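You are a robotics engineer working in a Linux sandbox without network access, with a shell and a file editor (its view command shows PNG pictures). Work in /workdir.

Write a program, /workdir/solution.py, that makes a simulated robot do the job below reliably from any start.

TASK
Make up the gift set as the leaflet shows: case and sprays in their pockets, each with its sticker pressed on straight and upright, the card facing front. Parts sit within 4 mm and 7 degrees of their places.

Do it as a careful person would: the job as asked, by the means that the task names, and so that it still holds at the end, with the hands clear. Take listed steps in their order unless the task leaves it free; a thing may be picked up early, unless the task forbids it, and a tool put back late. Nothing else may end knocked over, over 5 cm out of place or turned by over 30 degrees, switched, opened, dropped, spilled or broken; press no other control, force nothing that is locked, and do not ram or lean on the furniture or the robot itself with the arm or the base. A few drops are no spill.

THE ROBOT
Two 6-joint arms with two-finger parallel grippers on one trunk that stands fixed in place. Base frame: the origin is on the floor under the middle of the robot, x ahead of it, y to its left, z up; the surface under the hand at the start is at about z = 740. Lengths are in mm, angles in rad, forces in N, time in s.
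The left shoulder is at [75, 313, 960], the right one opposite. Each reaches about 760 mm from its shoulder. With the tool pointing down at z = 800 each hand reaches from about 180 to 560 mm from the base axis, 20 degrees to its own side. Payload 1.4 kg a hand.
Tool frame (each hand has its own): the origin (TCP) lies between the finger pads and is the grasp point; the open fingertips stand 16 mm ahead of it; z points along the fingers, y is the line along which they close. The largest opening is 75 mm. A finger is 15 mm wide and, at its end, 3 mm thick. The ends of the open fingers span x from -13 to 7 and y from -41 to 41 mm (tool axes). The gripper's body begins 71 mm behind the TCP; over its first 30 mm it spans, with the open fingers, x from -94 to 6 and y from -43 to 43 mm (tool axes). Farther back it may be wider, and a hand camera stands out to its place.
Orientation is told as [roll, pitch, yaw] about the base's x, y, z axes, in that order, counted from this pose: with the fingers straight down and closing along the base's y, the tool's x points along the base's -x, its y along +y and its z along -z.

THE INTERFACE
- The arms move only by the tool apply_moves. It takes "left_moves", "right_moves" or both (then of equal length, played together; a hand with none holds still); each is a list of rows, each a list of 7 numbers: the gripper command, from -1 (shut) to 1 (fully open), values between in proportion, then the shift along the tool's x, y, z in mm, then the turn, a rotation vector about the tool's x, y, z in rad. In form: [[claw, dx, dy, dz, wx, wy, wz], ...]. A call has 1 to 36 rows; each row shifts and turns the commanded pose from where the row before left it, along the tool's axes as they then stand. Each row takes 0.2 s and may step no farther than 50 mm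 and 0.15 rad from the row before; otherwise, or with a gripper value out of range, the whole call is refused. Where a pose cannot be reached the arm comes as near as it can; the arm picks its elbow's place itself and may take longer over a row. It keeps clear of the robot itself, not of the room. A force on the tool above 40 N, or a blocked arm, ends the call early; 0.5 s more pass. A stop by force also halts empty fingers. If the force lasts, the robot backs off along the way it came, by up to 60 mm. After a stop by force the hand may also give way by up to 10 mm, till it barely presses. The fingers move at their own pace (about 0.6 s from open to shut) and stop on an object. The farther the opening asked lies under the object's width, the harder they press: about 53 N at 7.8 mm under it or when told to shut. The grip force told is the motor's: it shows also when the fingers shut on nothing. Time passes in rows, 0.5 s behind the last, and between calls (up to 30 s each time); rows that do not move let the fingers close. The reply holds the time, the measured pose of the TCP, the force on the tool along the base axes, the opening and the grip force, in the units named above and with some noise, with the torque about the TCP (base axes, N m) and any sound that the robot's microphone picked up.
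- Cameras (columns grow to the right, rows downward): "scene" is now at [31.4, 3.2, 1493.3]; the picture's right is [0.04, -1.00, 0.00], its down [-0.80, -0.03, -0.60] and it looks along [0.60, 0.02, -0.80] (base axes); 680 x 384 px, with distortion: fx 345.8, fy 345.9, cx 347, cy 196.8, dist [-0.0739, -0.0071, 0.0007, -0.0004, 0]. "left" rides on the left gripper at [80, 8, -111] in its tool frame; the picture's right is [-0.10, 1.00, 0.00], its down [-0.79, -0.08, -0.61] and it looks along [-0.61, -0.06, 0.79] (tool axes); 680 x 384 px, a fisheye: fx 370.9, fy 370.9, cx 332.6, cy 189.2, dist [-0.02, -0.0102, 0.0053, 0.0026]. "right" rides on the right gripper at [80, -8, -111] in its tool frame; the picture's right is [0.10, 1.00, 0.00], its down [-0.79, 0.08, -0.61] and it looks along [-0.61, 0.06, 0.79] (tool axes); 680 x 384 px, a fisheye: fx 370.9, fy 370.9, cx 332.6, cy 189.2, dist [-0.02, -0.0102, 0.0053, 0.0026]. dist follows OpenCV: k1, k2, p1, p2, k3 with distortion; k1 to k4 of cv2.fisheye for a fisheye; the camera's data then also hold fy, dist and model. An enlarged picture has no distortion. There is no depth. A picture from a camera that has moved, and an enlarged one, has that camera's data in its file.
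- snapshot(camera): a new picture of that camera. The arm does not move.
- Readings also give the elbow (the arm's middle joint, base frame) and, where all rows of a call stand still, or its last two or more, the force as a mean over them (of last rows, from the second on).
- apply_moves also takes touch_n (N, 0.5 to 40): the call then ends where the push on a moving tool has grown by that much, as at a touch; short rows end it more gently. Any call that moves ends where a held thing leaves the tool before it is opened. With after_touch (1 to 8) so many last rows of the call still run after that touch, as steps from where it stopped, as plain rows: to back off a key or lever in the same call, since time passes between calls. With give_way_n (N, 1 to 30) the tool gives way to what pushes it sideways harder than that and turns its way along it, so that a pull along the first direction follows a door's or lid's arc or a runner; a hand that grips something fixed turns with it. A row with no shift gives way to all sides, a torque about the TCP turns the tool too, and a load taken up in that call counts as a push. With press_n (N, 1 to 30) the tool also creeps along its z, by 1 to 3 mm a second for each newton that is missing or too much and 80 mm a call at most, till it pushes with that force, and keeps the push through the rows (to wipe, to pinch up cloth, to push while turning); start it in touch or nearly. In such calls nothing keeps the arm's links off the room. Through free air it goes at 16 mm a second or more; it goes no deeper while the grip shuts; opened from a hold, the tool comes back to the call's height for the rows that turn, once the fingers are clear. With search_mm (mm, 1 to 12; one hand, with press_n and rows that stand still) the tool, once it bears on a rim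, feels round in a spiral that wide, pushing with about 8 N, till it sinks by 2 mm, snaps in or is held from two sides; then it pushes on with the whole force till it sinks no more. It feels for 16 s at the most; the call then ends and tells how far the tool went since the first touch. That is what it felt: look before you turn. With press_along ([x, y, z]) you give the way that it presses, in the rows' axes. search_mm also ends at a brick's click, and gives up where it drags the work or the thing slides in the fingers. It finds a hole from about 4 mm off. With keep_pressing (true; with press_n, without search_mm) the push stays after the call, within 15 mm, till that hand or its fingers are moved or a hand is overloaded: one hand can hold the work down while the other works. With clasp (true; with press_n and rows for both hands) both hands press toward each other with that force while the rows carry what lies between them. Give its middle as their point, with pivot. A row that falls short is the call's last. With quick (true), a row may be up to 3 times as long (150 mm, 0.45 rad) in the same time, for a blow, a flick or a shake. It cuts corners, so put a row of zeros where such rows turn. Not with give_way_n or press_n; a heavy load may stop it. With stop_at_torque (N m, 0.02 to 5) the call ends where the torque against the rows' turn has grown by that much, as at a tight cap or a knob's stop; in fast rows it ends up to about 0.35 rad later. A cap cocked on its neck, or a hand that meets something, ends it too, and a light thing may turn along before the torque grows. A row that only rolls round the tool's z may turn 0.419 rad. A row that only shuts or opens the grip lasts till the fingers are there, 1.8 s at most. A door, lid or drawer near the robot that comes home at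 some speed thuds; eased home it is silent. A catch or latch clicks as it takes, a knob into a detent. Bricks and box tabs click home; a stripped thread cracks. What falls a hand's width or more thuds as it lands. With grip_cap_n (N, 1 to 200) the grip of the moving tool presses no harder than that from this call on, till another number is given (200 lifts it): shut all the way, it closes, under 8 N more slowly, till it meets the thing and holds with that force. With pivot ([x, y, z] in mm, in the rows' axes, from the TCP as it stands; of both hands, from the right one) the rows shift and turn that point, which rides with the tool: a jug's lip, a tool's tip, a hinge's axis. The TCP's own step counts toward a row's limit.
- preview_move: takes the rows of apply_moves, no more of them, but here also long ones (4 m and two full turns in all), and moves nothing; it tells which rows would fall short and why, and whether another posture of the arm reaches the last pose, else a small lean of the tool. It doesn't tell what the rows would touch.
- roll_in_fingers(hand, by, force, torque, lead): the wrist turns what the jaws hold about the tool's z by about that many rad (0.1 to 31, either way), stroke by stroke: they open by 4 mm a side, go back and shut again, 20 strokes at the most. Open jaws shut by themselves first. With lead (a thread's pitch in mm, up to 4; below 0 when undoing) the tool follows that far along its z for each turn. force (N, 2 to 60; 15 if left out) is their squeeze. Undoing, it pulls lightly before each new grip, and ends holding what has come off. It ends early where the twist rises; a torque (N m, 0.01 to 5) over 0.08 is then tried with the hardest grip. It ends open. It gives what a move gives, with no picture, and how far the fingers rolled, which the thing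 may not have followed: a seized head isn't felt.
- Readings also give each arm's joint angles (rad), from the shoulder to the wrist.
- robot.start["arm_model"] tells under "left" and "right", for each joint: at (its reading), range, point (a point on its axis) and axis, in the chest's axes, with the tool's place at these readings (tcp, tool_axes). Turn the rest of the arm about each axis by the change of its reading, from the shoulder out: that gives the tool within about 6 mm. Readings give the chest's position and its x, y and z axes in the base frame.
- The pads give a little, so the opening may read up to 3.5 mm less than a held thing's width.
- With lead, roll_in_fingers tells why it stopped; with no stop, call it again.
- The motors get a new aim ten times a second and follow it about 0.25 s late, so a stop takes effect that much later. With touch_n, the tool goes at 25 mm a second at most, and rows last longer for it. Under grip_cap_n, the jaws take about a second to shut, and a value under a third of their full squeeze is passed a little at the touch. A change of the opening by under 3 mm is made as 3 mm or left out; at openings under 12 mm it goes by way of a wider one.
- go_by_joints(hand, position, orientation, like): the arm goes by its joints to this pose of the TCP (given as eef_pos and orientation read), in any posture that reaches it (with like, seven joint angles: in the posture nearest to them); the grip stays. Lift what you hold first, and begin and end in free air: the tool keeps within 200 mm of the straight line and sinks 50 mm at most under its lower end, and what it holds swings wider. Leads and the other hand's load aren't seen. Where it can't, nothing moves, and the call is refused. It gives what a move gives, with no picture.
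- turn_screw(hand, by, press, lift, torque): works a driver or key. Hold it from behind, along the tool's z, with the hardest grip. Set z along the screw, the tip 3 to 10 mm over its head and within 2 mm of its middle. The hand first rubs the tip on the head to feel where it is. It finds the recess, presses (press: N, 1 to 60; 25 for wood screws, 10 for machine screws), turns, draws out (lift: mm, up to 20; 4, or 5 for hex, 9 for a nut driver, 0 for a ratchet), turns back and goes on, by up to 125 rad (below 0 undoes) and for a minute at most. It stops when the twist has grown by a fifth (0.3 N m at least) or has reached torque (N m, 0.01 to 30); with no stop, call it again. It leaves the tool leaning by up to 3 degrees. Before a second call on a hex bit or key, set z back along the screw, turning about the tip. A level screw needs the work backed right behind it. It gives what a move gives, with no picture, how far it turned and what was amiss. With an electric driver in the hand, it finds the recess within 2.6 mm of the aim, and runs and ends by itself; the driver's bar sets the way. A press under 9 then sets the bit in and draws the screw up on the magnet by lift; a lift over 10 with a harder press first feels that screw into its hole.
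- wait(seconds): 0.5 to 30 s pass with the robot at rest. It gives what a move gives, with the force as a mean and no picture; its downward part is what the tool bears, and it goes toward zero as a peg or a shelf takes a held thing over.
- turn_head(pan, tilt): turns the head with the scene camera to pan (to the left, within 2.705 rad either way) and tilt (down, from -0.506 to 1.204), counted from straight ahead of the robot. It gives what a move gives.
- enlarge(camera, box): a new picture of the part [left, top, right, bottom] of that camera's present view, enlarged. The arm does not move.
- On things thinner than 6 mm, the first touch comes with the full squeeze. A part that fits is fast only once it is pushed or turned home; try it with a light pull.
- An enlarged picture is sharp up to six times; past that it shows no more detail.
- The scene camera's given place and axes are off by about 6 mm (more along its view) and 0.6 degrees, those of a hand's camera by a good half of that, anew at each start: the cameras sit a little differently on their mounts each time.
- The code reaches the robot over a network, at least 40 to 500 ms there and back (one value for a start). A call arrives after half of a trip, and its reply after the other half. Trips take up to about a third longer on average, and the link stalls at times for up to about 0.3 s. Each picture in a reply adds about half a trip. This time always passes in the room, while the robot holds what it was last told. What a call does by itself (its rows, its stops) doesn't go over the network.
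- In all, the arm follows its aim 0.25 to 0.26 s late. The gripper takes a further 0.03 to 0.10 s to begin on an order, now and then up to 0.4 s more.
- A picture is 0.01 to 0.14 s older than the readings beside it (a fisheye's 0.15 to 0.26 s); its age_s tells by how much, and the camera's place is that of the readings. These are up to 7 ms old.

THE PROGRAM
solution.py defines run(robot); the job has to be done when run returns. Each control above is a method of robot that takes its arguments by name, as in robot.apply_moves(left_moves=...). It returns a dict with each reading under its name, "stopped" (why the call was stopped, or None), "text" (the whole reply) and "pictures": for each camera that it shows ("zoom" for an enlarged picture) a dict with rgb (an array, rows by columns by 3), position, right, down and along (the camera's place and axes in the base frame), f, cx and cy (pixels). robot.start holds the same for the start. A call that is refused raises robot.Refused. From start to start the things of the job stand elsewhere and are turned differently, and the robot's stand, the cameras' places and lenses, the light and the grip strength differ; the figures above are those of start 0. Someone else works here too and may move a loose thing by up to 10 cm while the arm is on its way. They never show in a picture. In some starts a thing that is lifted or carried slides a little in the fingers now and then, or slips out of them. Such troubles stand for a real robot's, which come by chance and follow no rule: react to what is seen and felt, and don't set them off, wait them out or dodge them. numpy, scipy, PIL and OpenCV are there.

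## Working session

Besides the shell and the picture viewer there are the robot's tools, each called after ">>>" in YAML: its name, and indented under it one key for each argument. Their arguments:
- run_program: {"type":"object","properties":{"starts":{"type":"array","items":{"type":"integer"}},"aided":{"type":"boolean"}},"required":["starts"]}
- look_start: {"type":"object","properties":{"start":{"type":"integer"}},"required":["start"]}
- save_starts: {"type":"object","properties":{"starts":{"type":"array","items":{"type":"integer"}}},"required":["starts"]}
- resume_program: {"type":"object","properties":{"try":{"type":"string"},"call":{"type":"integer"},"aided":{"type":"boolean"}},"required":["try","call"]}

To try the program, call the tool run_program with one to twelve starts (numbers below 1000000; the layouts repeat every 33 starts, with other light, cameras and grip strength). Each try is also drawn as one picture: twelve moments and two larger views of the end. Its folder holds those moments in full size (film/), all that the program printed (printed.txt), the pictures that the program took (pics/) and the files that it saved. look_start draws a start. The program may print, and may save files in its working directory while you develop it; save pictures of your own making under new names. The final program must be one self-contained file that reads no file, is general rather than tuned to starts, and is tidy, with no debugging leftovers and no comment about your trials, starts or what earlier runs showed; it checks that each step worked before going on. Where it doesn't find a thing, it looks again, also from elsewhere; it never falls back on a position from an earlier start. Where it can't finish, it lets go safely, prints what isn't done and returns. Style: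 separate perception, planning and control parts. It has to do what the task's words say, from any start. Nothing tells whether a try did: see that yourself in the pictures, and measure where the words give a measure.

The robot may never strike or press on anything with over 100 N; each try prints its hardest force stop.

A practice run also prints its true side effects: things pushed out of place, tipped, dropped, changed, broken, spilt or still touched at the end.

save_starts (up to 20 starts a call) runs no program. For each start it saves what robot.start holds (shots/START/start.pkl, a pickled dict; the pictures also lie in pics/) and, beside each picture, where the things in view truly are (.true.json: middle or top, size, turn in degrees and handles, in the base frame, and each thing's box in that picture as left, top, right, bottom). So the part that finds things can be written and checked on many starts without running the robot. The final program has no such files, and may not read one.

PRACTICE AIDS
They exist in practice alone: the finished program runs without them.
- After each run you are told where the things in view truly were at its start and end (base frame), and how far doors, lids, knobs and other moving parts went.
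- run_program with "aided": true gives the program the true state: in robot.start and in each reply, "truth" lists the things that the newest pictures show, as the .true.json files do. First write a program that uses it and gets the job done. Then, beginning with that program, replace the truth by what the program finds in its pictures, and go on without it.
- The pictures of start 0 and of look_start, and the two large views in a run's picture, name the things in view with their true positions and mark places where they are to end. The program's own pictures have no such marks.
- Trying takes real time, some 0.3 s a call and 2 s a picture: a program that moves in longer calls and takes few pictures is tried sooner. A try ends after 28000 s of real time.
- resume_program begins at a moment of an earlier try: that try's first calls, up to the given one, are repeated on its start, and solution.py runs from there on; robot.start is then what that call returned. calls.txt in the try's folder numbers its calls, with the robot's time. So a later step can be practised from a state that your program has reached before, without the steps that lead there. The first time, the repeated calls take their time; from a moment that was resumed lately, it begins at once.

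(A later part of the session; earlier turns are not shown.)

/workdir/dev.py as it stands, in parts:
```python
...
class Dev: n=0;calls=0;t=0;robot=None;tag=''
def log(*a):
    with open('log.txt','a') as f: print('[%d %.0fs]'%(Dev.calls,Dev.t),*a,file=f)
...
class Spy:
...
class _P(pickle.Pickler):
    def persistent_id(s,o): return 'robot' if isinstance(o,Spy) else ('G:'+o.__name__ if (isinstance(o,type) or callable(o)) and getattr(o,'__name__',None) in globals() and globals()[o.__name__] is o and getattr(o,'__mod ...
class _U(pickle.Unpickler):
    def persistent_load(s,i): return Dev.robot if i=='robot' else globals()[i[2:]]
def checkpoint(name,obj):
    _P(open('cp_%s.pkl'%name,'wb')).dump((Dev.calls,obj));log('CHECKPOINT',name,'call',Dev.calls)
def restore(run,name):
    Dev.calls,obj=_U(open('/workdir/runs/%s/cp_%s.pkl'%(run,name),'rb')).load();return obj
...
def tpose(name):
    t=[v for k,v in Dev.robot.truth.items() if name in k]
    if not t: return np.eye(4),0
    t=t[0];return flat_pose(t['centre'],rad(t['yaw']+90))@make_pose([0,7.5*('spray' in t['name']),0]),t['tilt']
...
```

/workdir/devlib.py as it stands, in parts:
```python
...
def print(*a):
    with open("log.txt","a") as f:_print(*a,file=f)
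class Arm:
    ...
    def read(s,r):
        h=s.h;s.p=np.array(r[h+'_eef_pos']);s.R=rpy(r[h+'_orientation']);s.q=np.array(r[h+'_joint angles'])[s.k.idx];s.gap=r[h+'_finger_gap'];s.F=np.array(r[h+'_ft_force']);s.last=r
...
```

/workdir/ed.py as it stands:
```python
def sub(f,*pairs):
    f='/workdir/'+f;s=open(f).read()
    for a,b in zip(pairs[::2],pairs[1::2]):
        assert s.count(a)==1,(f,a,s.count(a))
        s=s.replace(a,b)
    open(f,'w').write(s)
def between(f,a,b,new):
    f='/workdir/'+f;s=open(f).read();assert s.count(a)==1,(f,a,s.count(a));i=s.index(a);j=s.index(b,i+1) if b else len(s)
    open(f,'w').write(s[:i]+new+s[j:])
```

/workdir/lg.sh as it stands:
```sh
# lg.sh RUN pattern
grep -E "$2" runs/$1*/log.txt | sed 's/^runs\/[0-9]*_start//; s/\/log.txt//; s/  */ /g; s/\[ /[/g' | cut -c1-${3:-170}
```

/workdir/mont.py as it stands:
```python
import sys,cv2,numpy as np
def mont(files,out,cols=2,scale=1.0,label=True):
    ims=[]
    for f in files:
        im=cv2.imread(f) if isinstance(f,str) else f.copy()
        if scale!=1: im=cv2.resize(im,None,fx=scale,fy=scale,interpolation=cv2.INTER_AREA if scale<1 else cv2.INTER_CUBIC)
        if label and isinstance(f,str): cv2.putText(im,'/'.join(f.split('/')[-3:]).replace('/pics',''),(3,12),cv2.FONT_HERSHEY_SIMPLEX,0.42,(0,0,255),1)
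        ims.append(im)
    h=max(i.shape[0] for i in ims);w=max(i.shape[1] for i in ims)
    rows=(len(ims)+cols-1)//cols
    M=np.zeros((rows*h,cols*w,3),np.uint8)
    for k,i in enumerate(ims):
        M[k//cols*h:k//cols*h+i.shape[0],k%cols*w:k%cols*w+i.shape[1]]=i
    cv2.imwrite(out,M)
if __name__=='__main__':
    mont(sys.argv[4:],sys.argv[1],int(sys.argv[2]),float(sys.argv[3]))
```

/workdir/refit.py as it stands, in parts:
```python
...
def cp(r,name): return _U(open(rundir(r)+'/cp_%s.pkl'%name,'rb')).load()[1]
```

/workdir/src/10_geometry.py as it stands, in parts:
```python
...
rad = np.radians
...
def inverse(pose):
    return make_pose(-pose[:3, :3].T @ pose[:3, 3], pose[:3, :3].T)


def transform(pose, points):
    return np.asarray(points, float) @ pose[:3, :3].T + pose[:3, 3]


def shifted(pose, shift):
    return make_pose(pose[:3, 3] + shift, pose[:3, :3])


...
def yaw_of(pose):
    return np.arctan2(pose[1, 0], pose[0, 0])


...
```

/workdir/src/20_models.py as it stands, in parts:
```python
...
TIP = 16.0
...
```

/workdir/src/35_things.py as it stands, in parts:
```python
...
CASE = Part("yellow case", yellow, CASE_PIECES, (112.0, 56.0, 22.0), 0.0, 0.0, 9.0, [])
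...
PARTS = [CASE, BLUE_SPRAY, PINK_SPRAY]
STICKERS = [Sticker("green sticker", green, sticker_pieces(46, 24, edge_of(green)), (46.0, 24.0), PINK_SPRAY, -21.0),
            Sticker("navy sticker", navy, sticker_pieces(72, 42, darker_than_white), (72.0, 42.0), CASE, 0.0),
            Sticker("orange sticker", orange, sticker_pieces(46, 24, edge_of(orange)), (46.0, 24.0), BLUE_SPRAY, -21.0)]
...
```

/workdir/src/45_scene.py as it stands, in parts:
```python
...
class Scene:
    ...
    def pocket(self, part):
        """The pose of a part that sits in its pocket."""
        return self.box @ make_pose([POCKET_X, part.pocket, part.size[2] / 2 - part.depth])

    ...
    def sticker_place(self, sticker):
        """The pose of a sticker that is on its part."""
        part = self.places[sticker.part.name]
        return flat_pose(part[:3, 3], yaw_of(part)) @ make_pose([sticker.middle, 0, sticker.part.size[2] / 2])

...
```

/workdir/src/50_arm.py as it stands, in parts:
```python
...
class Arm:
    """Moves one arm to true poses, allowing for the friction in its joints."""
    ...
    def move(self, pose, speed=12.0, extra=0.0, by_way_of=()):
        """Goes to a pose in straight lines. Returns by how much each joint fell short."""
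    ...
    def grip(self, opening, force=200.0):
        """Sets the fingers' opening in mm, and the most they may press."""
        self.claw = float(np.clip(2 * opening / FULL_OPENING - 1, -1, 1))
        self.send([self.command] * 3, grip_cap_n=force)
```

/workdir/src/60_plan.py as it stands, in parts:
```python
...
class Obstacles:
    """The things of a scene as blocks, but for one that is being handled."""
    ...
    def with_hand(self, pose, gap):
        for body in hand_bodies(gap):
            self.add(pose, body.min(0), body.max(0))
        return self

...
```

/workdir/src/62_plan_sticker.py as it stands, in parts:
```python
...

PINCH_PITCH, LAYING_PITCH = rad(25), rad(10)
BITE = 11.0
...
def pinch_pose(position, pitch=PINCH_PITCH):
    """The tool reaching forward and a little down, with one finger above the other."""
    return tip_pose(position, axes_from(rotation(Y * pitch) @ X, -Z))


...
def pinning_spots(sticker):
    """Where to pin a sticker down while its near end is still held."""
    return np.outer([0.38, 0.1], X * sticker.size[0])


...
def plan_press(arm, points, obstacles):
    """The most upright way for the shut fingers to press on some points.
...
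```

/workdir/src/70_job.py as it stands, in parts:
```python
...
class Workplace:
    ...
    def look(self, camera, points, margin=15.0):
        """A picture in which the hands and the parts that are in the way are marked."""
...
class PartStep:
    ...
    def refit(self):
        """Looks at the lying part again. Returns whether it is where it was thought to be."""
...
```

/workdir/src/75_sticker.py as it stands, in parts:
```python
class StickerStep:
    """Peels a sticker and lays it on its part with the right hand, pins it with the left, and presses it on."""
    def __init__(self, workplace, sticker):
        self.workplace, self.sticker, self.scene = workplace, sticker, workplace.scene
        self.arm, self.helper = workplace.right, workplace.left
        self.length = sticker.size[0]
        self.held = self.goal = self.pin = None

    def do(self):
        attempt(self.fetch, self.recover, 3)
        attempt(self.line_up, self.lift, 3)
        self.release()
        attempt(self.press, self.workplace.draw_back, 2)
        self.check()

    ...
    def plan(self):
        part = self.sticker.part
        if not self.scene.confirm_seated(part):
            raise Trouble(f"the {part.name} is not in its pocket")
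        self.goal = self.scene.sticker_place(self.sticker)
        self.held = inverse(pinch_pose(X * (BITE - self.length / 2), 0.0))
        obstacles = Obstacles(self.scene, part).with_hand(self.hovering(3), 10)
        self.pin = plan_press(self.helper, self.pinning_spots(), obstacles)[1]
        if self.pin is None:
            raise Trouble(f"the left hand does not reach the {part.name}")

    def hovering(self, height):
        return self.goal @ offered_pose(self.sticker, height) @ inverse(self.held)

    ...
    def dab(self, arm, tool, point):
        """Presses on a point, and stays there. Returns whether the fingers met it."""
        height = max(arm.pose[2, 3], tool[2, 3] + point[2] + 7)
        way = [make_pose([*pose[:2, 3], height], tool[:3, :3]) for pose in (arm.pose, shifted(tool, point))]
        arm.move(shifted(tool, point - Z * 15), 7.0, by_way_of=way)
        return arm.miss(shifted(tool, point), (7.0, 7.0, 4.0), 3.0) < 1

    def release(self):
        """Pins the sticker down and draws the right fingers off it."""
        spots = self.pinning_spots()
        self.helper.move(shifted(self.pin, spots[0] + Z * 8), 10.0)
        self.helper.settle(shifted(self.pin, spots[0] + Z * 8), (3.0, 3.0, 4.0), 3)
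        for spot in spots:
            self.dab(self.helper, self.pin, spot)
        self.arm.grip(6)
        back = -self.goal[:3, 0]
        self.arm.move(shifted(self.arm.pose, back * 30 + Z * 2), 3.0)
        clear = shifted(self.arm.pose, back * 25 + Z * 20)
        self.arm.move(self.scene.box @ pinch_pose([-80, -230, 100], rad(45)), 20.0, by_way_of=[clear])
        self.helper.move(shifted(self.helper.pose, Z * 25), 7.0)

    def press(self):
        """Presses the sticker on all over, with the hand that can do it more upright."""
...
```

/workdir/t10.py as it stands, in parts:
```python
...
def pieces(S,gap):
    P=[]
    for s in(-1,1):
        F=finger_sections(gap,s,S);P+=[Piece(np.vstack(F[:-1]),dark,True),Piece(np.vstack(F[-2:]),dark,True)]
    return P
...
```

```bash
cd /workdir && python3 - <<'E'
from ed import *
sub('src/62_plan_sticker.py','PINCH_PITCH, LAYING_PITCH = rad(25), rad(10)','PINCH_PITCH, LAYING_PITCH = rad(25), rad(20)')
sub('src/75_sticker.py','''        for spot in spots:
            self.dab(self.helper, self.pin, spot)
        self.arm.grip(6)
        back = -self.goal[:3, 0]
        self.arm.move(shifted(self.arm.pose, back * 30 + Z * 2), 3.0)
        clear = shifted(self.arm.pose, back * 25 + Z * 20)
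        self.arm.move(self.scene.box @ pinch_pose([-80, -230, 100], rad(45)), 20.0, by_way_of=[clear])
''','''        self.dab(self.helper, self.pin, spots[0])
        self.arm.move(shifted(self.arm.pose, -Z * (2 + 0.2 * (self.length - BITE))), 3.0)
        self.dab(self.helper, self.pin, spots[1])
        self.arm.grip(6)
        tip = transform(inverse(self.goal) @ self.arm.pose, Z * TIP)
        self.arm.move(self.goal @ pinch_pose(tip + [-30, 0, 2]), 3.0)
        clear = self.goal @ pinch_pose(tip + [-50, 0, 20], rad(33))
        self.arm.move(self.scene.box @ pinch_pose([-80, -230, 100], rad(45)), 20.0, by_way_of=[clear])
''')
E
cat > exp.py <<'E'
def run(robot):
    robot=Spy(robot);st=os.getcwd().split('_start')[1].split('_')[0]
    W=restore('027_start'+st,'parts')
    for s in STICKERS:
        try: StickerStep(W,s).do()
        except Trouble as e: log('FAILED',e);break
        checkpoint(s.name.split()[0],W)
E
sh build.sh; cat build.sh; ls runs | tail -5
```

```text
cd /workdir; cat src/*.py dev.py exp.py > solution.py; python3 -m py_compile solution.py
030_start1
031_start1
032_start2
033_start5
034_start5
```

>>> resume_program:
  try: "027_start5"
  call: 143
  aided: true

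```text
start 5: the program ran to its end; ended at 230 s after 13 calls; force stops 0; side effects: none; picture: runs/035_start5/film.png
truly, at the start (base frame, mm): yellow mask case middle [490.0, 142.0, 759.0], turned -88.0 degrees; pink pocket spray middle [503.0, 337.0, 765.0], turned 28.0 degrees; blue pocket spray middle [496.0, 219.0, 765.0], turned -86.0 degrees; navy sticker middle [556.0, -310.0, 814.0], turned -90.0 degrees; green sticker middle [543.0, -370.0, 814.0], turned -90.0 degrees; orange sticker middle [543.0, -250.0, 814.0], turned -90.0 degrees; yellow greeting card middle [628.0, 240.0, 811.0], turned -90.0 degrees; pen pot middle [-15.0, 580.0, 799.0], turned 180.0 degrees; sticker peel block middle [572.0, -310.0, 781.0], turned -90.0 degrees
truly, at the end (base frame, mm): yellow mask case middle [489.0, -45.0, 774.0], turned -90.0 degrees; pink pocket spray middle [487.0, 30.0, 777.0], turned -90.0 degrees; blue pocket spray middle [488.0, -134.0, 777.0], turned -91.0 degrees; navy sticker middle [556.0, -310.0, 814.0], turned -90.0 degrees; green sticker middle [543.0, -370.0, 814.0], turned -90.0 degrees; orange sticker middle [543.0, -250.0, 814.0], turned -90.0 degrees; yellow greeting card middle [627.0, 240.0, 811.0], turned -90.0 degrees; pen pot middle [-15.0, 580.0, 799.0], turned 180.0 degrees; sticker peel block middle [572.0, -310.0, 781.0], turned -90.0 degrees; marker pen middle [-70.0, 710.0, 759.0], turned -172.0 degrees
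```

```bash
cd /workdir && sh lg.sh 035 '.' 200 | tail -22
```

```text
[145 222s] fit 1 align_head v [1] sup 0.99 seen 1.00 d [0.1 0.6 -0.1] [0. -0. -0.2]deg -> [511. -37.9 771.9] rpy[0. -0. 0.]
[147 222s] fit 2 search_sticker v [3] sup 1.00 seen 1.00 d [-1.4 -0.1 0.2] [-0.2 -0.3 0.6]deg -> [556.6 -364.1 814.5] rpy[-0.2 -0.3 0.6]
[147 222s] > StickerStep plan
[148 222s] fit 3 confirm_seated v [4] sup 0.95 seen 0.65 d [-0.7 0.4 -0.1] [0.2 0.1 0.6]deg -> [497.8 43.9 776.9] rpy[0.2 0. 0.9]
[148 222s] TROUBLE the left hand does not reach the pink spray
[149 222s] fit 4 align_head v [5] sup 0.99 seen 1.00 d [0. 0. -0.1] [0. -0. 0.]deg -> [510.9 -38.5 771.9] rpy[0. -0. 0.3]
[151 222s] fit 5 search_sticker v [7] sup 1.00 seen 1.00 d [-1.4 -0.2 0.2] [-0.2 -0.3 0.6]deg -> [556.6 -364.2 814.5] rpy[-0.2 -0.3 0.6]
[151 222s] > StickerStep plan
[152 222s] fit 6 confirm_seated v [8] sup 0.95 seen 0.65 d [-0.7 0.4 -0.1] [0.2 0.1 0.6]deg -> [497.8 43.9 776.9] rpy[0.2 0.1 0.9]
[152 222s] TROUBLE the left hand does not reach the pink spray
[153 222s] fit 7 align_head v [9] sup 0.99 seen 1.00 d [0. -0. -0.1] [0. -0. 0.]deg -> [510.9 -38.5 771.9] rpy[0. -0. 0.3]
[155 222s] fit 8 search_sticker v [11] sup 1.00 seen 1.00 d [-1.3 -0.2 0.2] [-0.2 -0.3 0.6]deg -> [556.7 -364.2 814.5] rpy[-0.2 -0.3 0.6]
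[155 222s] > StickerStep plan
[156 222s] fit 9 confirm_seated v [12] sup 0.95 seen 0.65 d [-0.7 0.4 -0.1] [0.2 0.1 0.6]deg -> [497.8 43.9 776.9] rpy[0.2 0.1 0.9]
[156 222s] TROUBLE the left hand does not reach the pink spray
[156 222s] FAILED the left hand does not reach the pink spray
```

```bash
cd /workdir && cat refit.py off.py | head -60; cat > t24.py <<'E'
exec(open('/workdir/refit.py').read())
for run in ('027_start5','027_start0','027_start2'):
    W=cp(run,'parts')
    for st in STICKERS:
        S=StickerStep(W,st);W.scene.places[st.part.name]=W.scene.pocket(st.part)
        S.goal=W.scene.sticker_place(st);S.held=inverse(pinch_pose(X*(BITE-S.length/2),0.0))
        out=[]
        for dz in (0,2+0.2*(S.length-BITE)):
            ob=Obstacles(W.scene,st.part).with_hand(shifted(S.hovering(3),-Z*dz),10)
            for sp in ([0.38],[0.38,0.1],[0.38,0.17]):
                out.append(plan_press(W.left,transform(S.goal,np.outer(sp,X*S.length)),ob)[0])
        print(run,st.name,out)
E
python3 t24.py
```

```text
# refit.py: re-runs saved fits with the present source
import sys,glob,pickle,re
import numpy as np
for f in sorted(glob.glob('/workdir/src/*.py')): exec(open(f).read())
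np.set_printoptions(precision=1,suppress=True,linewidth=200)
def rundir(r): return sorted(glob.glob(f'/workdir/runs/{r}*'))[0]
def lview(run,n,pose=None,hid=None):
    d=pickle.load(open(f'{run}/v{n:03d}.pkl','rb'));d['rgb']=cv2.imread(f'{run}/v{n:03d}.png')[...,::-1]
    v=View(d,d['pose'] if pose is None else pose,d['gains']);v.raw=np.ascontiguousarray(d['rgb'][...,::-1]);v.truth=d['truth'];v.n=n;v.hidden=hid or [];return v
def lfit(run,k):
    d=pickle.load(open(f'{run}/f{k:03d}.pkl','rb'));d['V']=[lview(run,*v) for v in d['views']];return d
def fits(run,pat):
    return [int(m.group(1)) for m in (re.search(r' fit (\d+) (%s) '%pat,l) for l in open(run+'/log.txt')) if m]
def tp(v,name):
    t=[x for k,x in v.truth.items() if name in k]
    if not t: return None
    t=t[0];return flat_pose(t['centre'],rad(t['yaw']+90))@make_pose([0,7.5*('spray' in t['name']),0])
def tw(e): return '%s %s'%(e[:3].round(1),np.degrees(e[3:]).round(1))
from mont import mont
def hitsim(v,pieces,pose,sp=2.,floor=-np.inf):
    im=v.raw.copy()
    for pc,(P,N) in zip(pieces,outline_samples(v,pieces,pose,sp)):
        s=v.shows(v.project(P))&(P[:,2]>floor)
        if not s.any(): continue
        P,N=P[s],N[s];N=N*v.grain(P);U=v.project(P);o,st=edge_candidates(v,U,N,4,pc.test,3)
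        for u,n,oo,ss in zip(U,N,o,st):
            h=(ss*np.exp(-.5*oo**2)).max()
            cv2.circle(im,tuple(int(x) for x in u*8),14,(0,255,0) if h>.25 else (0,0,255) if ss.max()<.25 else (255,0,255),-1,cv2.LINE_AA,3)
    return im
class _U(pickle.Unpickler):
    def persistent_load(s,i): return None if i=='robot' else globals()[i[2:]]
    def find_class(s,m,n): return globals()[n] if n in globals() and not m.startswith(('numpy','scipy','builtins','copyreg')) else super().find_class(m,n)
def cp(r,name): return _U(open(rundir(r)+'/cp_%s.pkl'%name,'rb')).load()[1]
import glob,pickle,sys,time
for f in sorted(glob.glob('/workdir/src/*.py')): exec(open(f).read())
exec(open('/workdir/explib.py').read())
np.set_printoptions(precision=2,suppress=True,linewidth=200)
from mont import mont
def start(n): return pickle.load(open(f'/workdir/shots/{n}/start.pkl','rb'))
def chain(side,n=0): s=start(n);return Chain(s['arm_model'][side],np.array(s['chest position']))
027_start5 green sticker [0, inf, 10, 0, 0, 0]
027_start5 navy sticker [27, 27, 27, 27, 27, 27]
027_start5 orange sticker [34, inf, inf, 34, 34, 34]
027_start0 green sticker [0, inf, 0, 0, 0, 0]
027_start0 navy sticker [20, 20, 20, 20, 20, 20]
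027_start0 orange sticker [27, inf, inf, 27, 27, 27]
027_start2 green sticker [0, inf, 0, 0, 0, 0]
027_start2 navy sticker [10, 10, 10, 10, 10, 10]
027_start2 orange sticker [20, inf, inf, 20, 20, 20]
```

```bash
cd /workdir && python3 - <<'E'
from ed import *
sub('src/75_sticker.py','''        self.length = sticker.size[0]
''','''        self.length = sticker.size[0]
        self.lowering = 2 + 0.2 * (self.length - BITE)
''','with_hand(self.hovering(3), 10)','with_hand(self.hovering(3 - self.lowering), 10)',
'-Z * (2 + 0.2 * (self.length - BITE))','-Z * self.lowering')
sub('src/62_plan_sticker.py','[0.38, 0.1]','[0.38, 0.13]')
E
sh build.sh
```

```text
(no output)
```

>>> resume_program:
  try: "027_start5"
  call: 143
  aided: true

```text
start 5: the program ran to its end; ended at 659 s after 223 calls; force stops 0; side effects: none; picture: runs/036_start5/film.png
truly, at the start (base frame, mm): yellow mask case middle [490.0, 142.0, 759.0], turned -88.0 degrees; pink pocket spray middle [503.0, 337.0, 765.0], turned 28.0 degrees; blue pocket spray middle [496.0, 219.0, 765.0], turned -86.0 degrees; navy sticker middle [556.0, -310.0, 814.0], turned -90.0 degrees; green sticker middle [543.0, -370.0, 814.0], turned -90.0 degrees; orange sticker middle [543.0, -250.0, 814.0], turned -90.0 degrees; yellow greeting card middle [628.0, 240.0, 811.0], turned -90.0 degrees; pen pot middle [-15.0, 580.0, 799.0], turned 180.0 degrees; sticker peel block middle [572.0, -310.0, 781.0], turned -90.0 degrees
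truly, at the end (base frame, mm): yellow mask case middle [490.0, -45.0, 774.0], turned -90.0 degrees; pink pocket spray middle [490.0, 29.0, 777.0], turned -90.0 degrees; blue pocket spray middle [490.0, -136.0, 777.0], turned -90.0 degrees; navy sticker middle [490.0, -42.0, 785.0], turned -91.0 degrees; green sticker middle [469.0, 38.0, 794.0], turned -90.0 degrees; orange sticker middle [471.0, -131.0, 794.0], turned -92.0 degrees; yellow greeting card middle [627.0, 240.0, 811.0], turned -90.0 degrees; pen pot middle [-15.0, 580.0, 799.0], turned 180.0 degrees; sticker peel block middle [571.0, -310.0, 781.0], turned -90.0 degrees; marker pen middle [-70.0, 710.0, 759.0], turned -172.0 degrees
```

```bash
cd /workdir && sh lg.sh 036 'look_at_load TRUE|LAID|TROUBLE|FAILED|SHORT|TEXT|CHECKP|> StickerStep (rel|press)' 230
```

```text
[166 259s] look_at_load TRUE [-26. 79. 56.] yaw 0 tilt 21 | believed [-26.4 78.2 55.3] rpy[-1.7 19.2 0.4] part TRUE [-13. 82.5 5. ] yaw 0 tilt 0 held [-1.4 1.7 29.7] rpy[-172.9 -88.6 -98. ]
[169 263s] look_at_load TRUE [-32. 82. 41.] yaw 0 tilt 22 | believed [-33. 81.9 39.5] rpy[-0.6 18.8 0.9] part TRUE [-13. 82.5 5. ] yaw 0 tilt 0 held [-0.7 1.8 29.8] rpy[-171.1 -87.4 -100.3]
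[174 267s] look_at_load TRUE [-31. 83. 33.] yaw -1 tilt 23 | believed [-32.3 82.2 31.6] rpy[-0.1 18.6 0.7] part TRUE [-13. 82.5 5. ] yaw 0 tilt 0 held [-0.7 2.7 30.1] rpy[-171.5 -85.9 -100.2]
[174 267s] > StickerStep release
[182 290s] > StickerStep press
[206 340s] LAID green sticker off [-0.9 0.6 0. ] [0. -0. -0.5]deg TRUE off [-1. 0.5 0. ] yaw -1 tilt 0
[206 340s] CHECKPOINT green call 206
[230 382s] look_at_load TRUE [-6. -1. 52.] yaw 0 tilt 24 | believed [-6.5 -1.1 52.3] rpy[-0.4 23.4 0.7] part TRUE [-11. 0. 2.] yaw 0 tilt 0 held [-1.6 1.4 44.3] rpy[-16. -86.6 105.7]
[233 386s] look_at_load TRUE [-8. 0. 36.] yaw 0 tilt 20 | believed [-8.3 -0.2 36.6] rpy[-0.1 19. 0.2] part TRUE [-11. 0. 2.] yaw 0 tilt 0 held [-1.1 1.1 44.6] rpy[-22.8 -87.3 112.1]
[239 392s] look_at_load TRUE [-9. -2. 27.] yaw -1 tilt 22 | believed [-9.2 -2.1 27. ] rpy[0. 20.7 -0. ] part TRUE [-11. 0. 2.] yaw 0 tilt 0 held [-0.2 2.2 45. ] rpy[-17.2 -86.6 106.6]
[242 394s] look_at_load TRUE [-8. 1. 29.] yaw -1 tilt 20 | believed [-8.7 0.3 28.9] rpy[-0.2 19.5 -0. ] part TRUE [-11. 0. 2.] yaw 0 tilt 0 held [-0.5 1.7 45.1] rpy[-19.4 -87. 108.7]
[242 394s] > StickerStep release
[250 417s] > StickerStep press
[292 527s] LAID navy sticker off [0.3 3.1 0. ] [-0. -0. -1.2]deg TRUE off [0. 3. 0.] yaw -1 tilt 0
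[292 527s] CHECKPOINT navy call 292
[319 570s] look_at_load TRUE [-33. -83. 55.] yaw -1 tilt 21 | believed [-32.6 -82.6 56.1] rpy[-1.2 22. -1.4] part TRUE [-10.9 -82.5 5. ] yaw -1 tilt 0 held [-1.1 0.5 29.8] rpy[8.7 -88.4 80.7]
[322 573s] look_at_load TRUE [-31. -82. 40.] yaw -1 tilt 19 | believed [-30.3 -81.7 39.9] rpy[-0.1 19.4 -1. ] part TRUE [-10.9 -82.5 5. ] yaw -1 tilt 0 held [-1.4 -0.2 30.1] rpy[-4.5 -88.9 93.7]
[329 580s] look_at_load TRUE [-31. -80. 31.] yaw -1 tilt 19 | believed [-30.3 -80.5 30.5] rpy[-0.4 19.5 -0.5] part TRUE [-10.9 -82.5 5. ] yaw -1 tilt 0 held [-1.4 1.3 30.6] rpy[-43.2 -89.4 132.2]
[332 582s] look_at_load TRUE [-31. -83. 34.] yaw -2 tilt 20 | believed [-30.7 -82.7 33.5] rpy[0.3 19.5 -1.3] part TRUE [-10.9 -82.5 5. ] yaw -1 tilt 0 held [-0.8 1. 30.7] rpy[-71.4 -89.6 160.5]
[335 584s] look_at_load TRUE [-31. -81. 33.] yaw -1 tilt 20 | believed [-30.7 -81.3 32.2] rpy[0.3 19.9 -0.8] part TRUE [-10.9 -82.5 5. ] yaw -1 tilt 0 held [-0.9 1.2 30.8] rpy[-69.4 -89.5 158.5]
[335 584s] > StickerStep release
[343 604s] > StickerStep press
[366 657s] LAID orange sticker off [1.2 -3.1 0. ] [-0. -0. -1.]deg TRUE off [2. -2.5 0. ] yaw -2 tilt 0
[366 657s] CHECKPOINT orange call 366
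```

View /workdir/runs/036_start5/film.png

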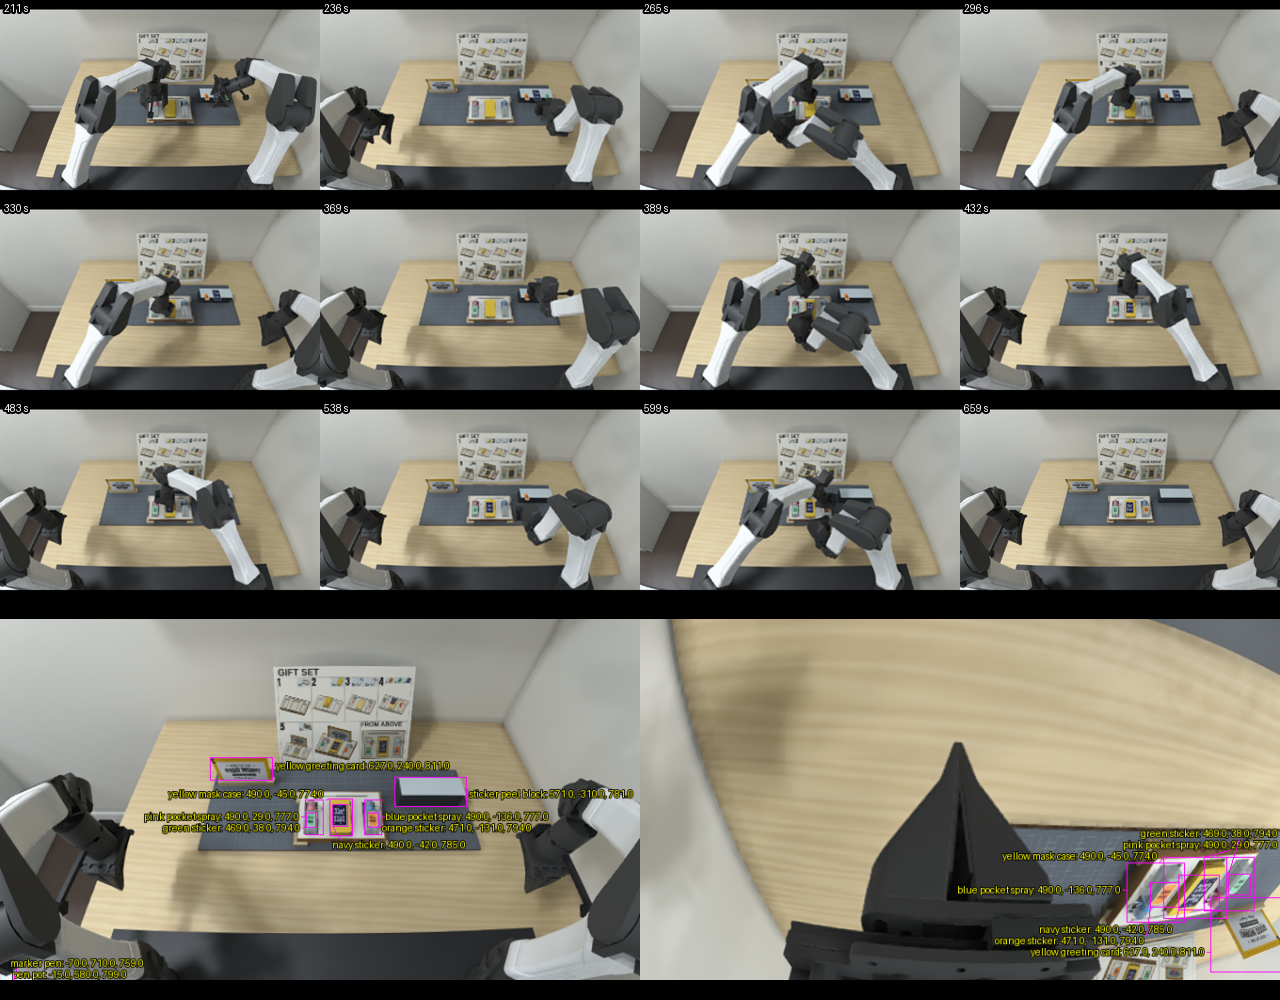

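```bash
cd /workdir && awk '($1>=175&&$1<=182)||($1>=243&&$1<=250)||($1>=336&&$1<=343)' runs/036_start5/moves.txt | sed 's/  */ /g; s/\[ /[/g' | cut -c1-150
```

```text
175 l release to [494.2 43.7 817.9] len 73.1 err [-0.2 0.7 -1.4] [-0. 0. 0.2]deg F [-0.4 -0.3 1.4] gap 0.0
176 l dab to [494.2 43.7 794.9] len 21.6 err [-0.4 2.1 15.3] [0.3 -0.1 0.1]deg F [3.8 -3.9 7.8] gap 0.0
177 r release to [451.5 42.7 808.8] len 9.0 err [0.5 -0.1 4.5] [-0.2 -0.5 -0.6]deg F [-2.3 -3.8 3.6] gap 0.0
178 l dab to [482.7 43.5 794.9] len 19.1 err [5.6 -0.2 14.7] [0.2 -2. -0.4]deg F [5.5 -4.8 7.9] gap 0.0
180 r release to [422.6 42.6 815. ] len 29.8 err [-0.8 -0.3 -3.1] [-0.1 0. 0.1]deg F [2.8 3.5 -2.1] gap 6.1
181 r release to [420.7 -268.9 883.3] len 319.3 err [0.8 1.3 2.2] [0.6 -0.6 0.1]deg F [3.1 2.7 -1.4] gap 6.1
182 l release to [488.3 43.3 834.6] len 25.0 err [-0.1 1.1 -0.2] [0.4 -0.1 -0. ]deg F [5.2 -3.8 -2.4] gap 0.0
243 l release to [526.5 -36.1 809.5] len 77.5 err [-1.5 0.1 0.9] [0.1 -0. 0.1]deg F [-7.2 4.9 -0.6] gap 0.0
244 l dab to [526.5 -36.1 786.5] len 23.9 err [-1.1 -1.6 16.7] [-0.5 -0.2 0.1]deg F [5.6 -4.7 7.3] gap 0.0
245 r release to [459.5 -38.2 801.2] len 14.2 err [1.1 -1.2 7.4] [0.6 -1.3 -1.1]deg F [-4.9 -3.2 6.6] gap 0.4
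246 l dab to [508.5 -36.2 786.5] len 23.8 err [6.8 -0.2 16.2] [-1.3 -0.6 0.6]deg F [4.8 -2.3 7. ] gap 0.0
248 r release to [431.6 -38.6 811. ] len 29.4 err [-0.7 0.2 -0.4] [0.4 -0.2 0. ]deg F [2. 1.1 -2.7] gap 6.5
249 r release to [420.7 -268.9 883.3] len 242.0 err [0.3 0.3 0.8] [0.4 -0.5 -0. ]deg F [4.1 2. -0.4] gap 6.5
250 l release to [515.3 -36.4 827.7] len 25.0 err [-1. 0.2 0.4] [-0. 0.2 0. ]deg F [-6.6 4. -1.9] gap 0.0
336 l release to [494.8 -115.3 817.9] len 75.6 err [-0.2 -0.4 1.3] [-0.3 -0.2 0.4]deg F [-7.3 6.4 0.9] gap 0.0
337 l dab to [494.8 -115.3 794.9] len 24.3 err [0.5 -2.4 16.8] [-0.7 -0.1 0.2]deg F [3.5 -2.9 8.7] gap 0.0
338 r release to [452. -120.4 806.7] len 9.0 err [-0.4 -1.9 -0.3] [-0.2 -0. -0.6]deg F [-1.7 -1.4 2.7] gap 0.0
339 l dab to [483.3 -115.2 794.9] len 20.8 err [7.9 -0.7 16.5] [-1.3 -0.7 0.4]deg F [-0.9 1.8 6.1] gap 0.0
341 r release to [423. -122.8 809.6] len 29.6 err [-0.6 1.5 -0.4] [0.5 -0.2 0.3]deg F [2.8 1. -6.6] gap 6.1
342 r release to [420.7 -268.9 883.3] len 165.2 err [0.6 0.5 1.4] [0.5 -0.6 -0.3]deg F [0.1 2.2 -6. ] gap 6.1
343 l release to [491.2 -115.9 836.4] len 25.0 err [-0. -0.2 -3. ] [0.3 0.4 -0. ]deg F [-0.1 -0.6 -2.7] gap 0.0
```

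```bash
cd /workdir && cat > exp.py <<'E'
def peek(S,tag):
    W=S.workplace;v=W.head.look(transform(S.goal,S.sticker.pieces[0].corners),25)
    st=S.sticker;T,tilt=tpose(st.name);P=tpose(st.part.name.split()[0]+(' mask' if st.part is CASE else ' pocket'))[0]
    log('PEEK',tag,'v',v.n,(inverse(P)@T)[:3,3].round(1)-[st.middle,0,st.part.size[2]/2],'yaw %.0f tilt'%np.degrees(yaw_of(inverse(P)@T)),tilt,'part',P[:3,3].round(1),'Rtip',transform(inverse(S.goal)@S.arm.pose,Z*TIP).round(1),'Ltip',transform(inverse(S.goal)@S.helper.pose,Z*TIP).round(1))
_m3=Arm.move
def _move3(s,*a,**k):
    r=_m3(s,*a,**k)
    if getattr(Dev,'S',None): peek(Dev.S,s.side[0]+' '+sys._getframe(1).f_code.co_name)
    return r
Arm.move=_move3
_rel=StickerStep.release
def _rel2(s):
    checkpoint('lined_'+s.sticker.name.split()[0],s);peek(s,'lined');Dev.S=s;_rel(s);Dev.S=None
StickerStep.release=_rel2
def run(robot):
    robot=Spy(robot)
    W=restore('036_start5','green')
    for s in STICKERS[1:]:
        try: StickerStep(W,s).do()
        except Trouble as e: log('FAILED',e);break
        checkpoint(s.name.split()[0],W)
E
sh build.sh
```

```text
(no output)
```

>>> resume_program:
  try: "036_start5"
  call: 206
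  aided: true

```text
start 5: the program crashed; ended at 390 s after 31 calls; force stops 0; side effects: gift sticker navy is still touched; picture: runs/037_start5/film.png
truly, at the start (base frame, mm): yellow mask case middle [490.0, 142.0, 759.0], turned -88.0 degrees; pink pocket spray middle [503.0, 337.0, 765.0], turned 28.0 degrees; blue pocket spray middle [496.0, 219.0, 765.0], turned -86.0 degrees; navy sticker middle [556.0, -310.0, 814.0], turned -90.0 degrees; green sticker middle [543.0, -370.0, 814.0], turned -90.0 degrees; orange sticker middle [543.0, -250.0, 814.0], turned -90.0 degrees; yellow greeting card middle [628.0, 240.0, 811.0], turned -90.0 degrees; pen pot middle [-15.0, 580.0, 799.0], turned 180.0 degrees; sticker peel block middle [572.0, -310.0, 781.0], turned -90.0 degrees
truly, at the end (base frame, mm): yellow mask case middle [489.0, -45.0, 774.0], turned -90.0 degrees; pink pocket spray middle [490.0, 31.0, 777.0], turned -90.0 degrees; blue pocket spray middle [489.0, -134.0, 777.0], turned -91.0 degrees; navy sticker middle [491.0, -45.0, 799.0], turned -90.0 degrees; green sticker middle [468.0, 39.0, 794.0], turned -91.0 degrees; orange sticker middle [542.0, -250.0, 814.0], turned -90.0 degrees; yellow greeting card middle [626.0, 240.0, 811.0], turned -90.0 degrees; gift box middle [500.0, -45.0, 760.0], turned -90.0 degrees; gift set board middle [545.0, -45.0, 753.0], turned -90.0 degrees; sticker peel block middle [571.0, -310.0, 781.0], turned -90.0 degrees; gift set leaflet middle [811.0, -62.0, 873.0], turned -89.0 degrees
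Traceback (most recent call last):
  File "solution.py", line 1844, in run
    try: StickerStep(W,s).do()
         ~~~~~~~~~~~~~~~~~~~^^
  File "solution.py", line 1602, in do
    self.release()
    ~~~~~~~~~~~~^^
  File "solution.py", line 1838, in _rel2
    checkpoint('lined_'+s.sticker.name.split()[0],s);peek(s,'lined');Dev.S=s;_rel(s);Dev.S=None
    ~~~~~~~~~~^^^^^^^^^^^^^^^^^^^^^^^^^^^^^^^^^^^^^^
  File "solution.py", line 1776, in checkpoint
    _P(open('cp_%s.pkl'%name,'wb')).dump((Dev.calls,obj));log('CHECKPOINT',name,'call',Dev.calls)
    ~~~~~~~~~~~~~~~~~~~~~~~~~~~~~~~~~~~~^^^^^^^^^^^^^^^^^
AttributeError: Can't get local object 'edge_of.<locals>.<lambda>'
```

```bash
cd /workdir && python3 - <<'E'
from ed import *
sub('dev.py',"    def persistent_id(s,o): return 'robot' if","    def persistent_id(s,o):\n        for i,t in enumerate(PARTS+STICKERS):\n            if o is t: return 'T:%d'%i\n        return 'robot' if",
"return Dev.robot if i=='robot' else globals()[i[2:]]","return Dev.robot if i=='robot' else (PARTS+STICKERS)[int(i[2:])] if i[0]=='T' else globals()[i[2:]]")
sub('refit.py',"return None if i=='robot' else globals()[i[2:]]","return None if i=='robot' else (PARTS+STICKERS)[int(i[2:])] if i[0]=='T' else globals()[i[2:]]")
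E
sh build.sh
```

```text
(no output)
```

>>> resume_program:
  try: "036_start5"
  call: 206
  aided: true

```text
start 5: the program ran to its end; ended at 658 s after 168 calls; force stops 0; side effects: none; picture: runs/038_start5/film.png
truly, at the start (base frame, mm): yellow mask case middle [490.0, 142.0, 759.0], turned -88.0 degrees; pink pocket spray middle [503.0, 337.0, 765.0], turned 28.0 degrees; blue pocket spray middle [496.0, 219.0, 765.0], turned -86.0 degrees; navy sticker middle [556.0, -310.0, 814.0], turned -90.0 degrees; green sticker middle [543.0, -370.0, 814.0], turned -90.0 degrees; orange sticker middle [543.0, -250.0, 814.0], turned -90.0 degrees; yellow greeting card middle [628.0, 240.0, 811.0], turned -90.0 degrees; pen pot middle [-15.0, 580.0, 799.0], turned 180.0 degrees; sticker peel block middle [572.0, -310.0, 781.0], turned -90.0 degrees
truly, at the end (base frame, mm): yellow mask case middle [490.0, -46.0, 774.0], turned -90.0 degrees; pink pocket spray middle [490.0, 29.0, 777.0], turned -90.0 degrees; blue pocket spray middle [490.0, -136.0, 777.0], turned -90.0 degrees; navy sticker middle [490.0, -45.0, 785.0], turned -91.0 degrees; green sticker middle [469.0, 37.0, 794.0], turned -90.0 degrees; orange sticker middle [472.0, -129.0, 794.0], turned -90.0 degrees; yellow greeting card middle [627.0, 240.0, 811.0], turned -90.0 degrees; pen pot middle [-15.0, 580.0, 799.0], turned 180.0 degrees; sticker peel block middle [572.0, -310.0, 781.0], turned -90.0 degrees; marker pen middle [-70.0, 710.0, 759.0], turned -172.0 degrees
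```

```bash
cd /workdir && sh lg.sh 038 'PEEK|LAID|TROUBLE|FAILED|SHORT|TEXT|CHECKP' 200
```

```text
[241 392s] CHECKPOINT lined_navy call 241
[242 392s] PEEK lined v 18 [2. 0. 15.] yaw 0 tilt 21 part [489. -45. 774.] Rtip [-21.4 2.4 25. ] Ltip [4.5 23.2 78.7]
[244 397s] PEEK l release v 19 [2. 0. 15.] yaw 0 tilt 22 part [489. -45. 774.] Rtip [-21.4 2.4 25. ] Ltip [26.9 -4.1 12. ]
[246 399s] PEEK l dab v 20 [2. 0. 13.] yaw 0 tilt 46 part [488. -46. 774.] Rtip [-21.4 2.4 25. ] Ltip [28.2 -5.2 3.6]
[248 402s] PEEK r release v 21 [2. 0. 12.] yaw -1 tilt 44 part [488. -46. 774.] Rtip [-19.7 0.3 19.6] Ltip [28.2 -5.2 3.6]
[250 405s] PEEK l dab v 22 [2. 1. 10.] yaw 0 tilt 37 part [490. -45. 774.] Rtip [-19.7 0.3 19.6] Ltip [14.9 -9. 3.4]
[253 411s] PEEK r release v 23 [0. 2. 5.] yaw -1 tilt 12 part [490. -47. 774.] Rtip [-51.6 2.3 15.1] Ltip [14.9 -9. 3.4]
[255 416s] PEEK r release v 24 [0. 2. 3.] yaw -1 tilt 8 part [490. -47. 774.] Rtip [-70.9 -229.7 86.1] Ltip [14.9 -9. 3.4]
[257 418s] PEEK l release v 25 [-1. 2. 1.] yaw -1 tilt 0 part [490. -47. 774.] Rtip [-70.9 -229.7 86.1] Ltip [12.7 -8.2 25.8]
[299 528s] LAID navy sticker off [-0.6 1.3 0. ] [-0. -0. -0.7]deg TRUE off [-1. 1. 0.] yaw -1 tilt 0
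[299 528s] CHECKPOINT navy call 299
[335 578s] CHECKPOINT lined_orange call 335
[336 578s] PEEK lined v 47 [-0.1 0.1 10. ] yaw -0 tilt 20 part [490.1 -127.5 777. ] Rtip [-11.8 -0.2 14.5] Ltip [3.3 32.7 75.9]
[338 582s] PEEK l release v 48 [-0.1 0.1 10. ] yaw -0 tilt 20 part [490.1 -127.5 777. ] Rtip [-11.8 -0.2 14.5] Ltip [16. -5.1 12.4]
[339 585s] SHORT left [8. -7.2 17.4] [-1.9 -2. 0.2]deg from [0.73 1.12 0.8 0.76 1.11 -1.21] to [0.73 1.15 0.84 0.7 1.12 -1.21] got [0.73 1.14 0.82 0.69 1.12 -1.21] rows 7
[340 585s] PEEK l dab v 49 [0.9 -0.9 9. ] yaw -0 tilt 20 part [490.1 -128.5 777. ] Rtip [-11.8 -0.2 14.5] Ltip [24.4 -11.5 4.8]
[342 587s] PEEK r release v 50 [1.9 0.2 4. ] yaw -0 tilt 12 part [490.1 -128.5 777. ] Rtip [-11. 0.4 5. ] Ltip [24.4 -11.5 4.8]
[344 591s] PEEK l dab v 51 [2.9 0.2 4. ] yaw -0 tilt 9 part [490.1 -128.5 777. ] Rtip [-11. 0.4 5. ] Ltip [9. -7.7 4.9]
[347 596s] PEEK r release v 52 [3. 0.5 2. ] yaw 0 tilt 7 part [490. -129.5 777. ] Rtip [-40.1 0.5 11.1] Ltip [9. -7.7 4.9]
[349 600s] PEEK r release v 53 [3. 0.5 2. ] yaw 0 tilt 7 part [490. -129.5 777. ] Rtip [-44.7 -149. 79.4] Ltip [9. -7.7 4.9]
[351 603s] PEEK l release v 54 [3. -0.5 0. ] yaw 0 tilt 0 part [490. -128.5 777. ] Rtip [-44.7 -149. 79.4] Ltip [8.9 -7.7 28.4]
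[374 657s] LAID orange sticker off [2.6 0.1 0. ] [-0. -0. -0.]deg TRUE off [3. -0.5 0. ] yaw 0 tilt 0
[374 657s] CHECKPOINT orange call 374
```

```bash
cd /workdir && cat >> dev.py <<'E'
_send=Arm.send
def _send2(s,commands,**o):
    _send(s,commands,**o);r=Dev.robot.last
    with open('stiff.pkl','ab') as f: pickle.dump((s.side,s.command,s.joints,r[s.side+'_ft_force'],r[s.side+'_ft_torque'],sys._getframe(3).f_code.co_name),f)
Arm.send=_send2
E
python3 - <<'E'
s=open('/workdir/exp.py').read()
s=s[:s.index('def run')]+'''def run(robot):
    robot=Spy(robot)
    S=restore('038_start5','lined_orange');S.release();S.press()
'''
open('/workdir/exp.py','w').write(s)
E
sh build.sh
```

```text
(no output)
```

>>> resume_program:
  try: "038_start5"
  call: 335
  aided: true

```text
start 5: the program ran to its end; ended at 651 s after 36 calls; force stops 0; side effects: none; picture: runs/039_start5/film.png
truly, at the start (base frame, mm): yellow mask case middle [490.0, 142.0, 759.0], turned -88.0 degrees; pink pocket spray middle [503.0, 337.0, 765.0], turned 28.0 degrees; blue pocket spray middle [496.0, 219.0, 765.0], turned -86.0 degrees; navy sticker middle [556.0, -310.0, 814.0], turned -90.0 degrees; green sticker middle [543.0, -370.0, 814.0], turned -90.0 degrees; orange sticker middle [543.0, -250.0, 814.0], turned -90.0 degrees; yellow greeting card middle [628.0, 240.0, 811.0], turned -90.0 degrees; pen pot middle [-15.0, 580.0, 799.0], turned 180.0 degrees; sticker peel block middle [572.0, -310.0, 781.0], turned -90.0 degrees
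truly, at the end (base frame, mm): yellow mask case middle [490.0, -46.0, 774.0], turned -90.0 degrees; pink pocket spray middle [490.0, 29.0, 777.0], turned -90.0 degrees; blue pocket spray middle [490.0, -136.0, 777.0], turned -90.0 degrees; navy sticker middle [490.0, -45.0, 785.0], turned -91.0 degrees; green sticker middle [469.0, 37.0, 794.0], turned -90.0 degrees; orange sticker middle [471.0, -129.0, 794.0], turned -91.0 degrees; yellow greeting card middle [627.0, 240.0, 811.0], turned -90.0 degrees; gift box middle [501.0, -46.0, 760.0], turned -90.0 degrees; gift set board middle [545.0, -45.0, 753.0], turned -90.0 degrees; sticker peel block middle [572.0, -310.0, 781.0], turned -90.0 degrees; pen pot middle [-15.0, 580.0, 799.0], turned 180.0 degrees; gift set leaflet middle [811.0, -62.0, 873.0], turned -89.0 degrees; marker pen middle [-70.0, 710.0, 759.0], turned -172.0 degrees
```

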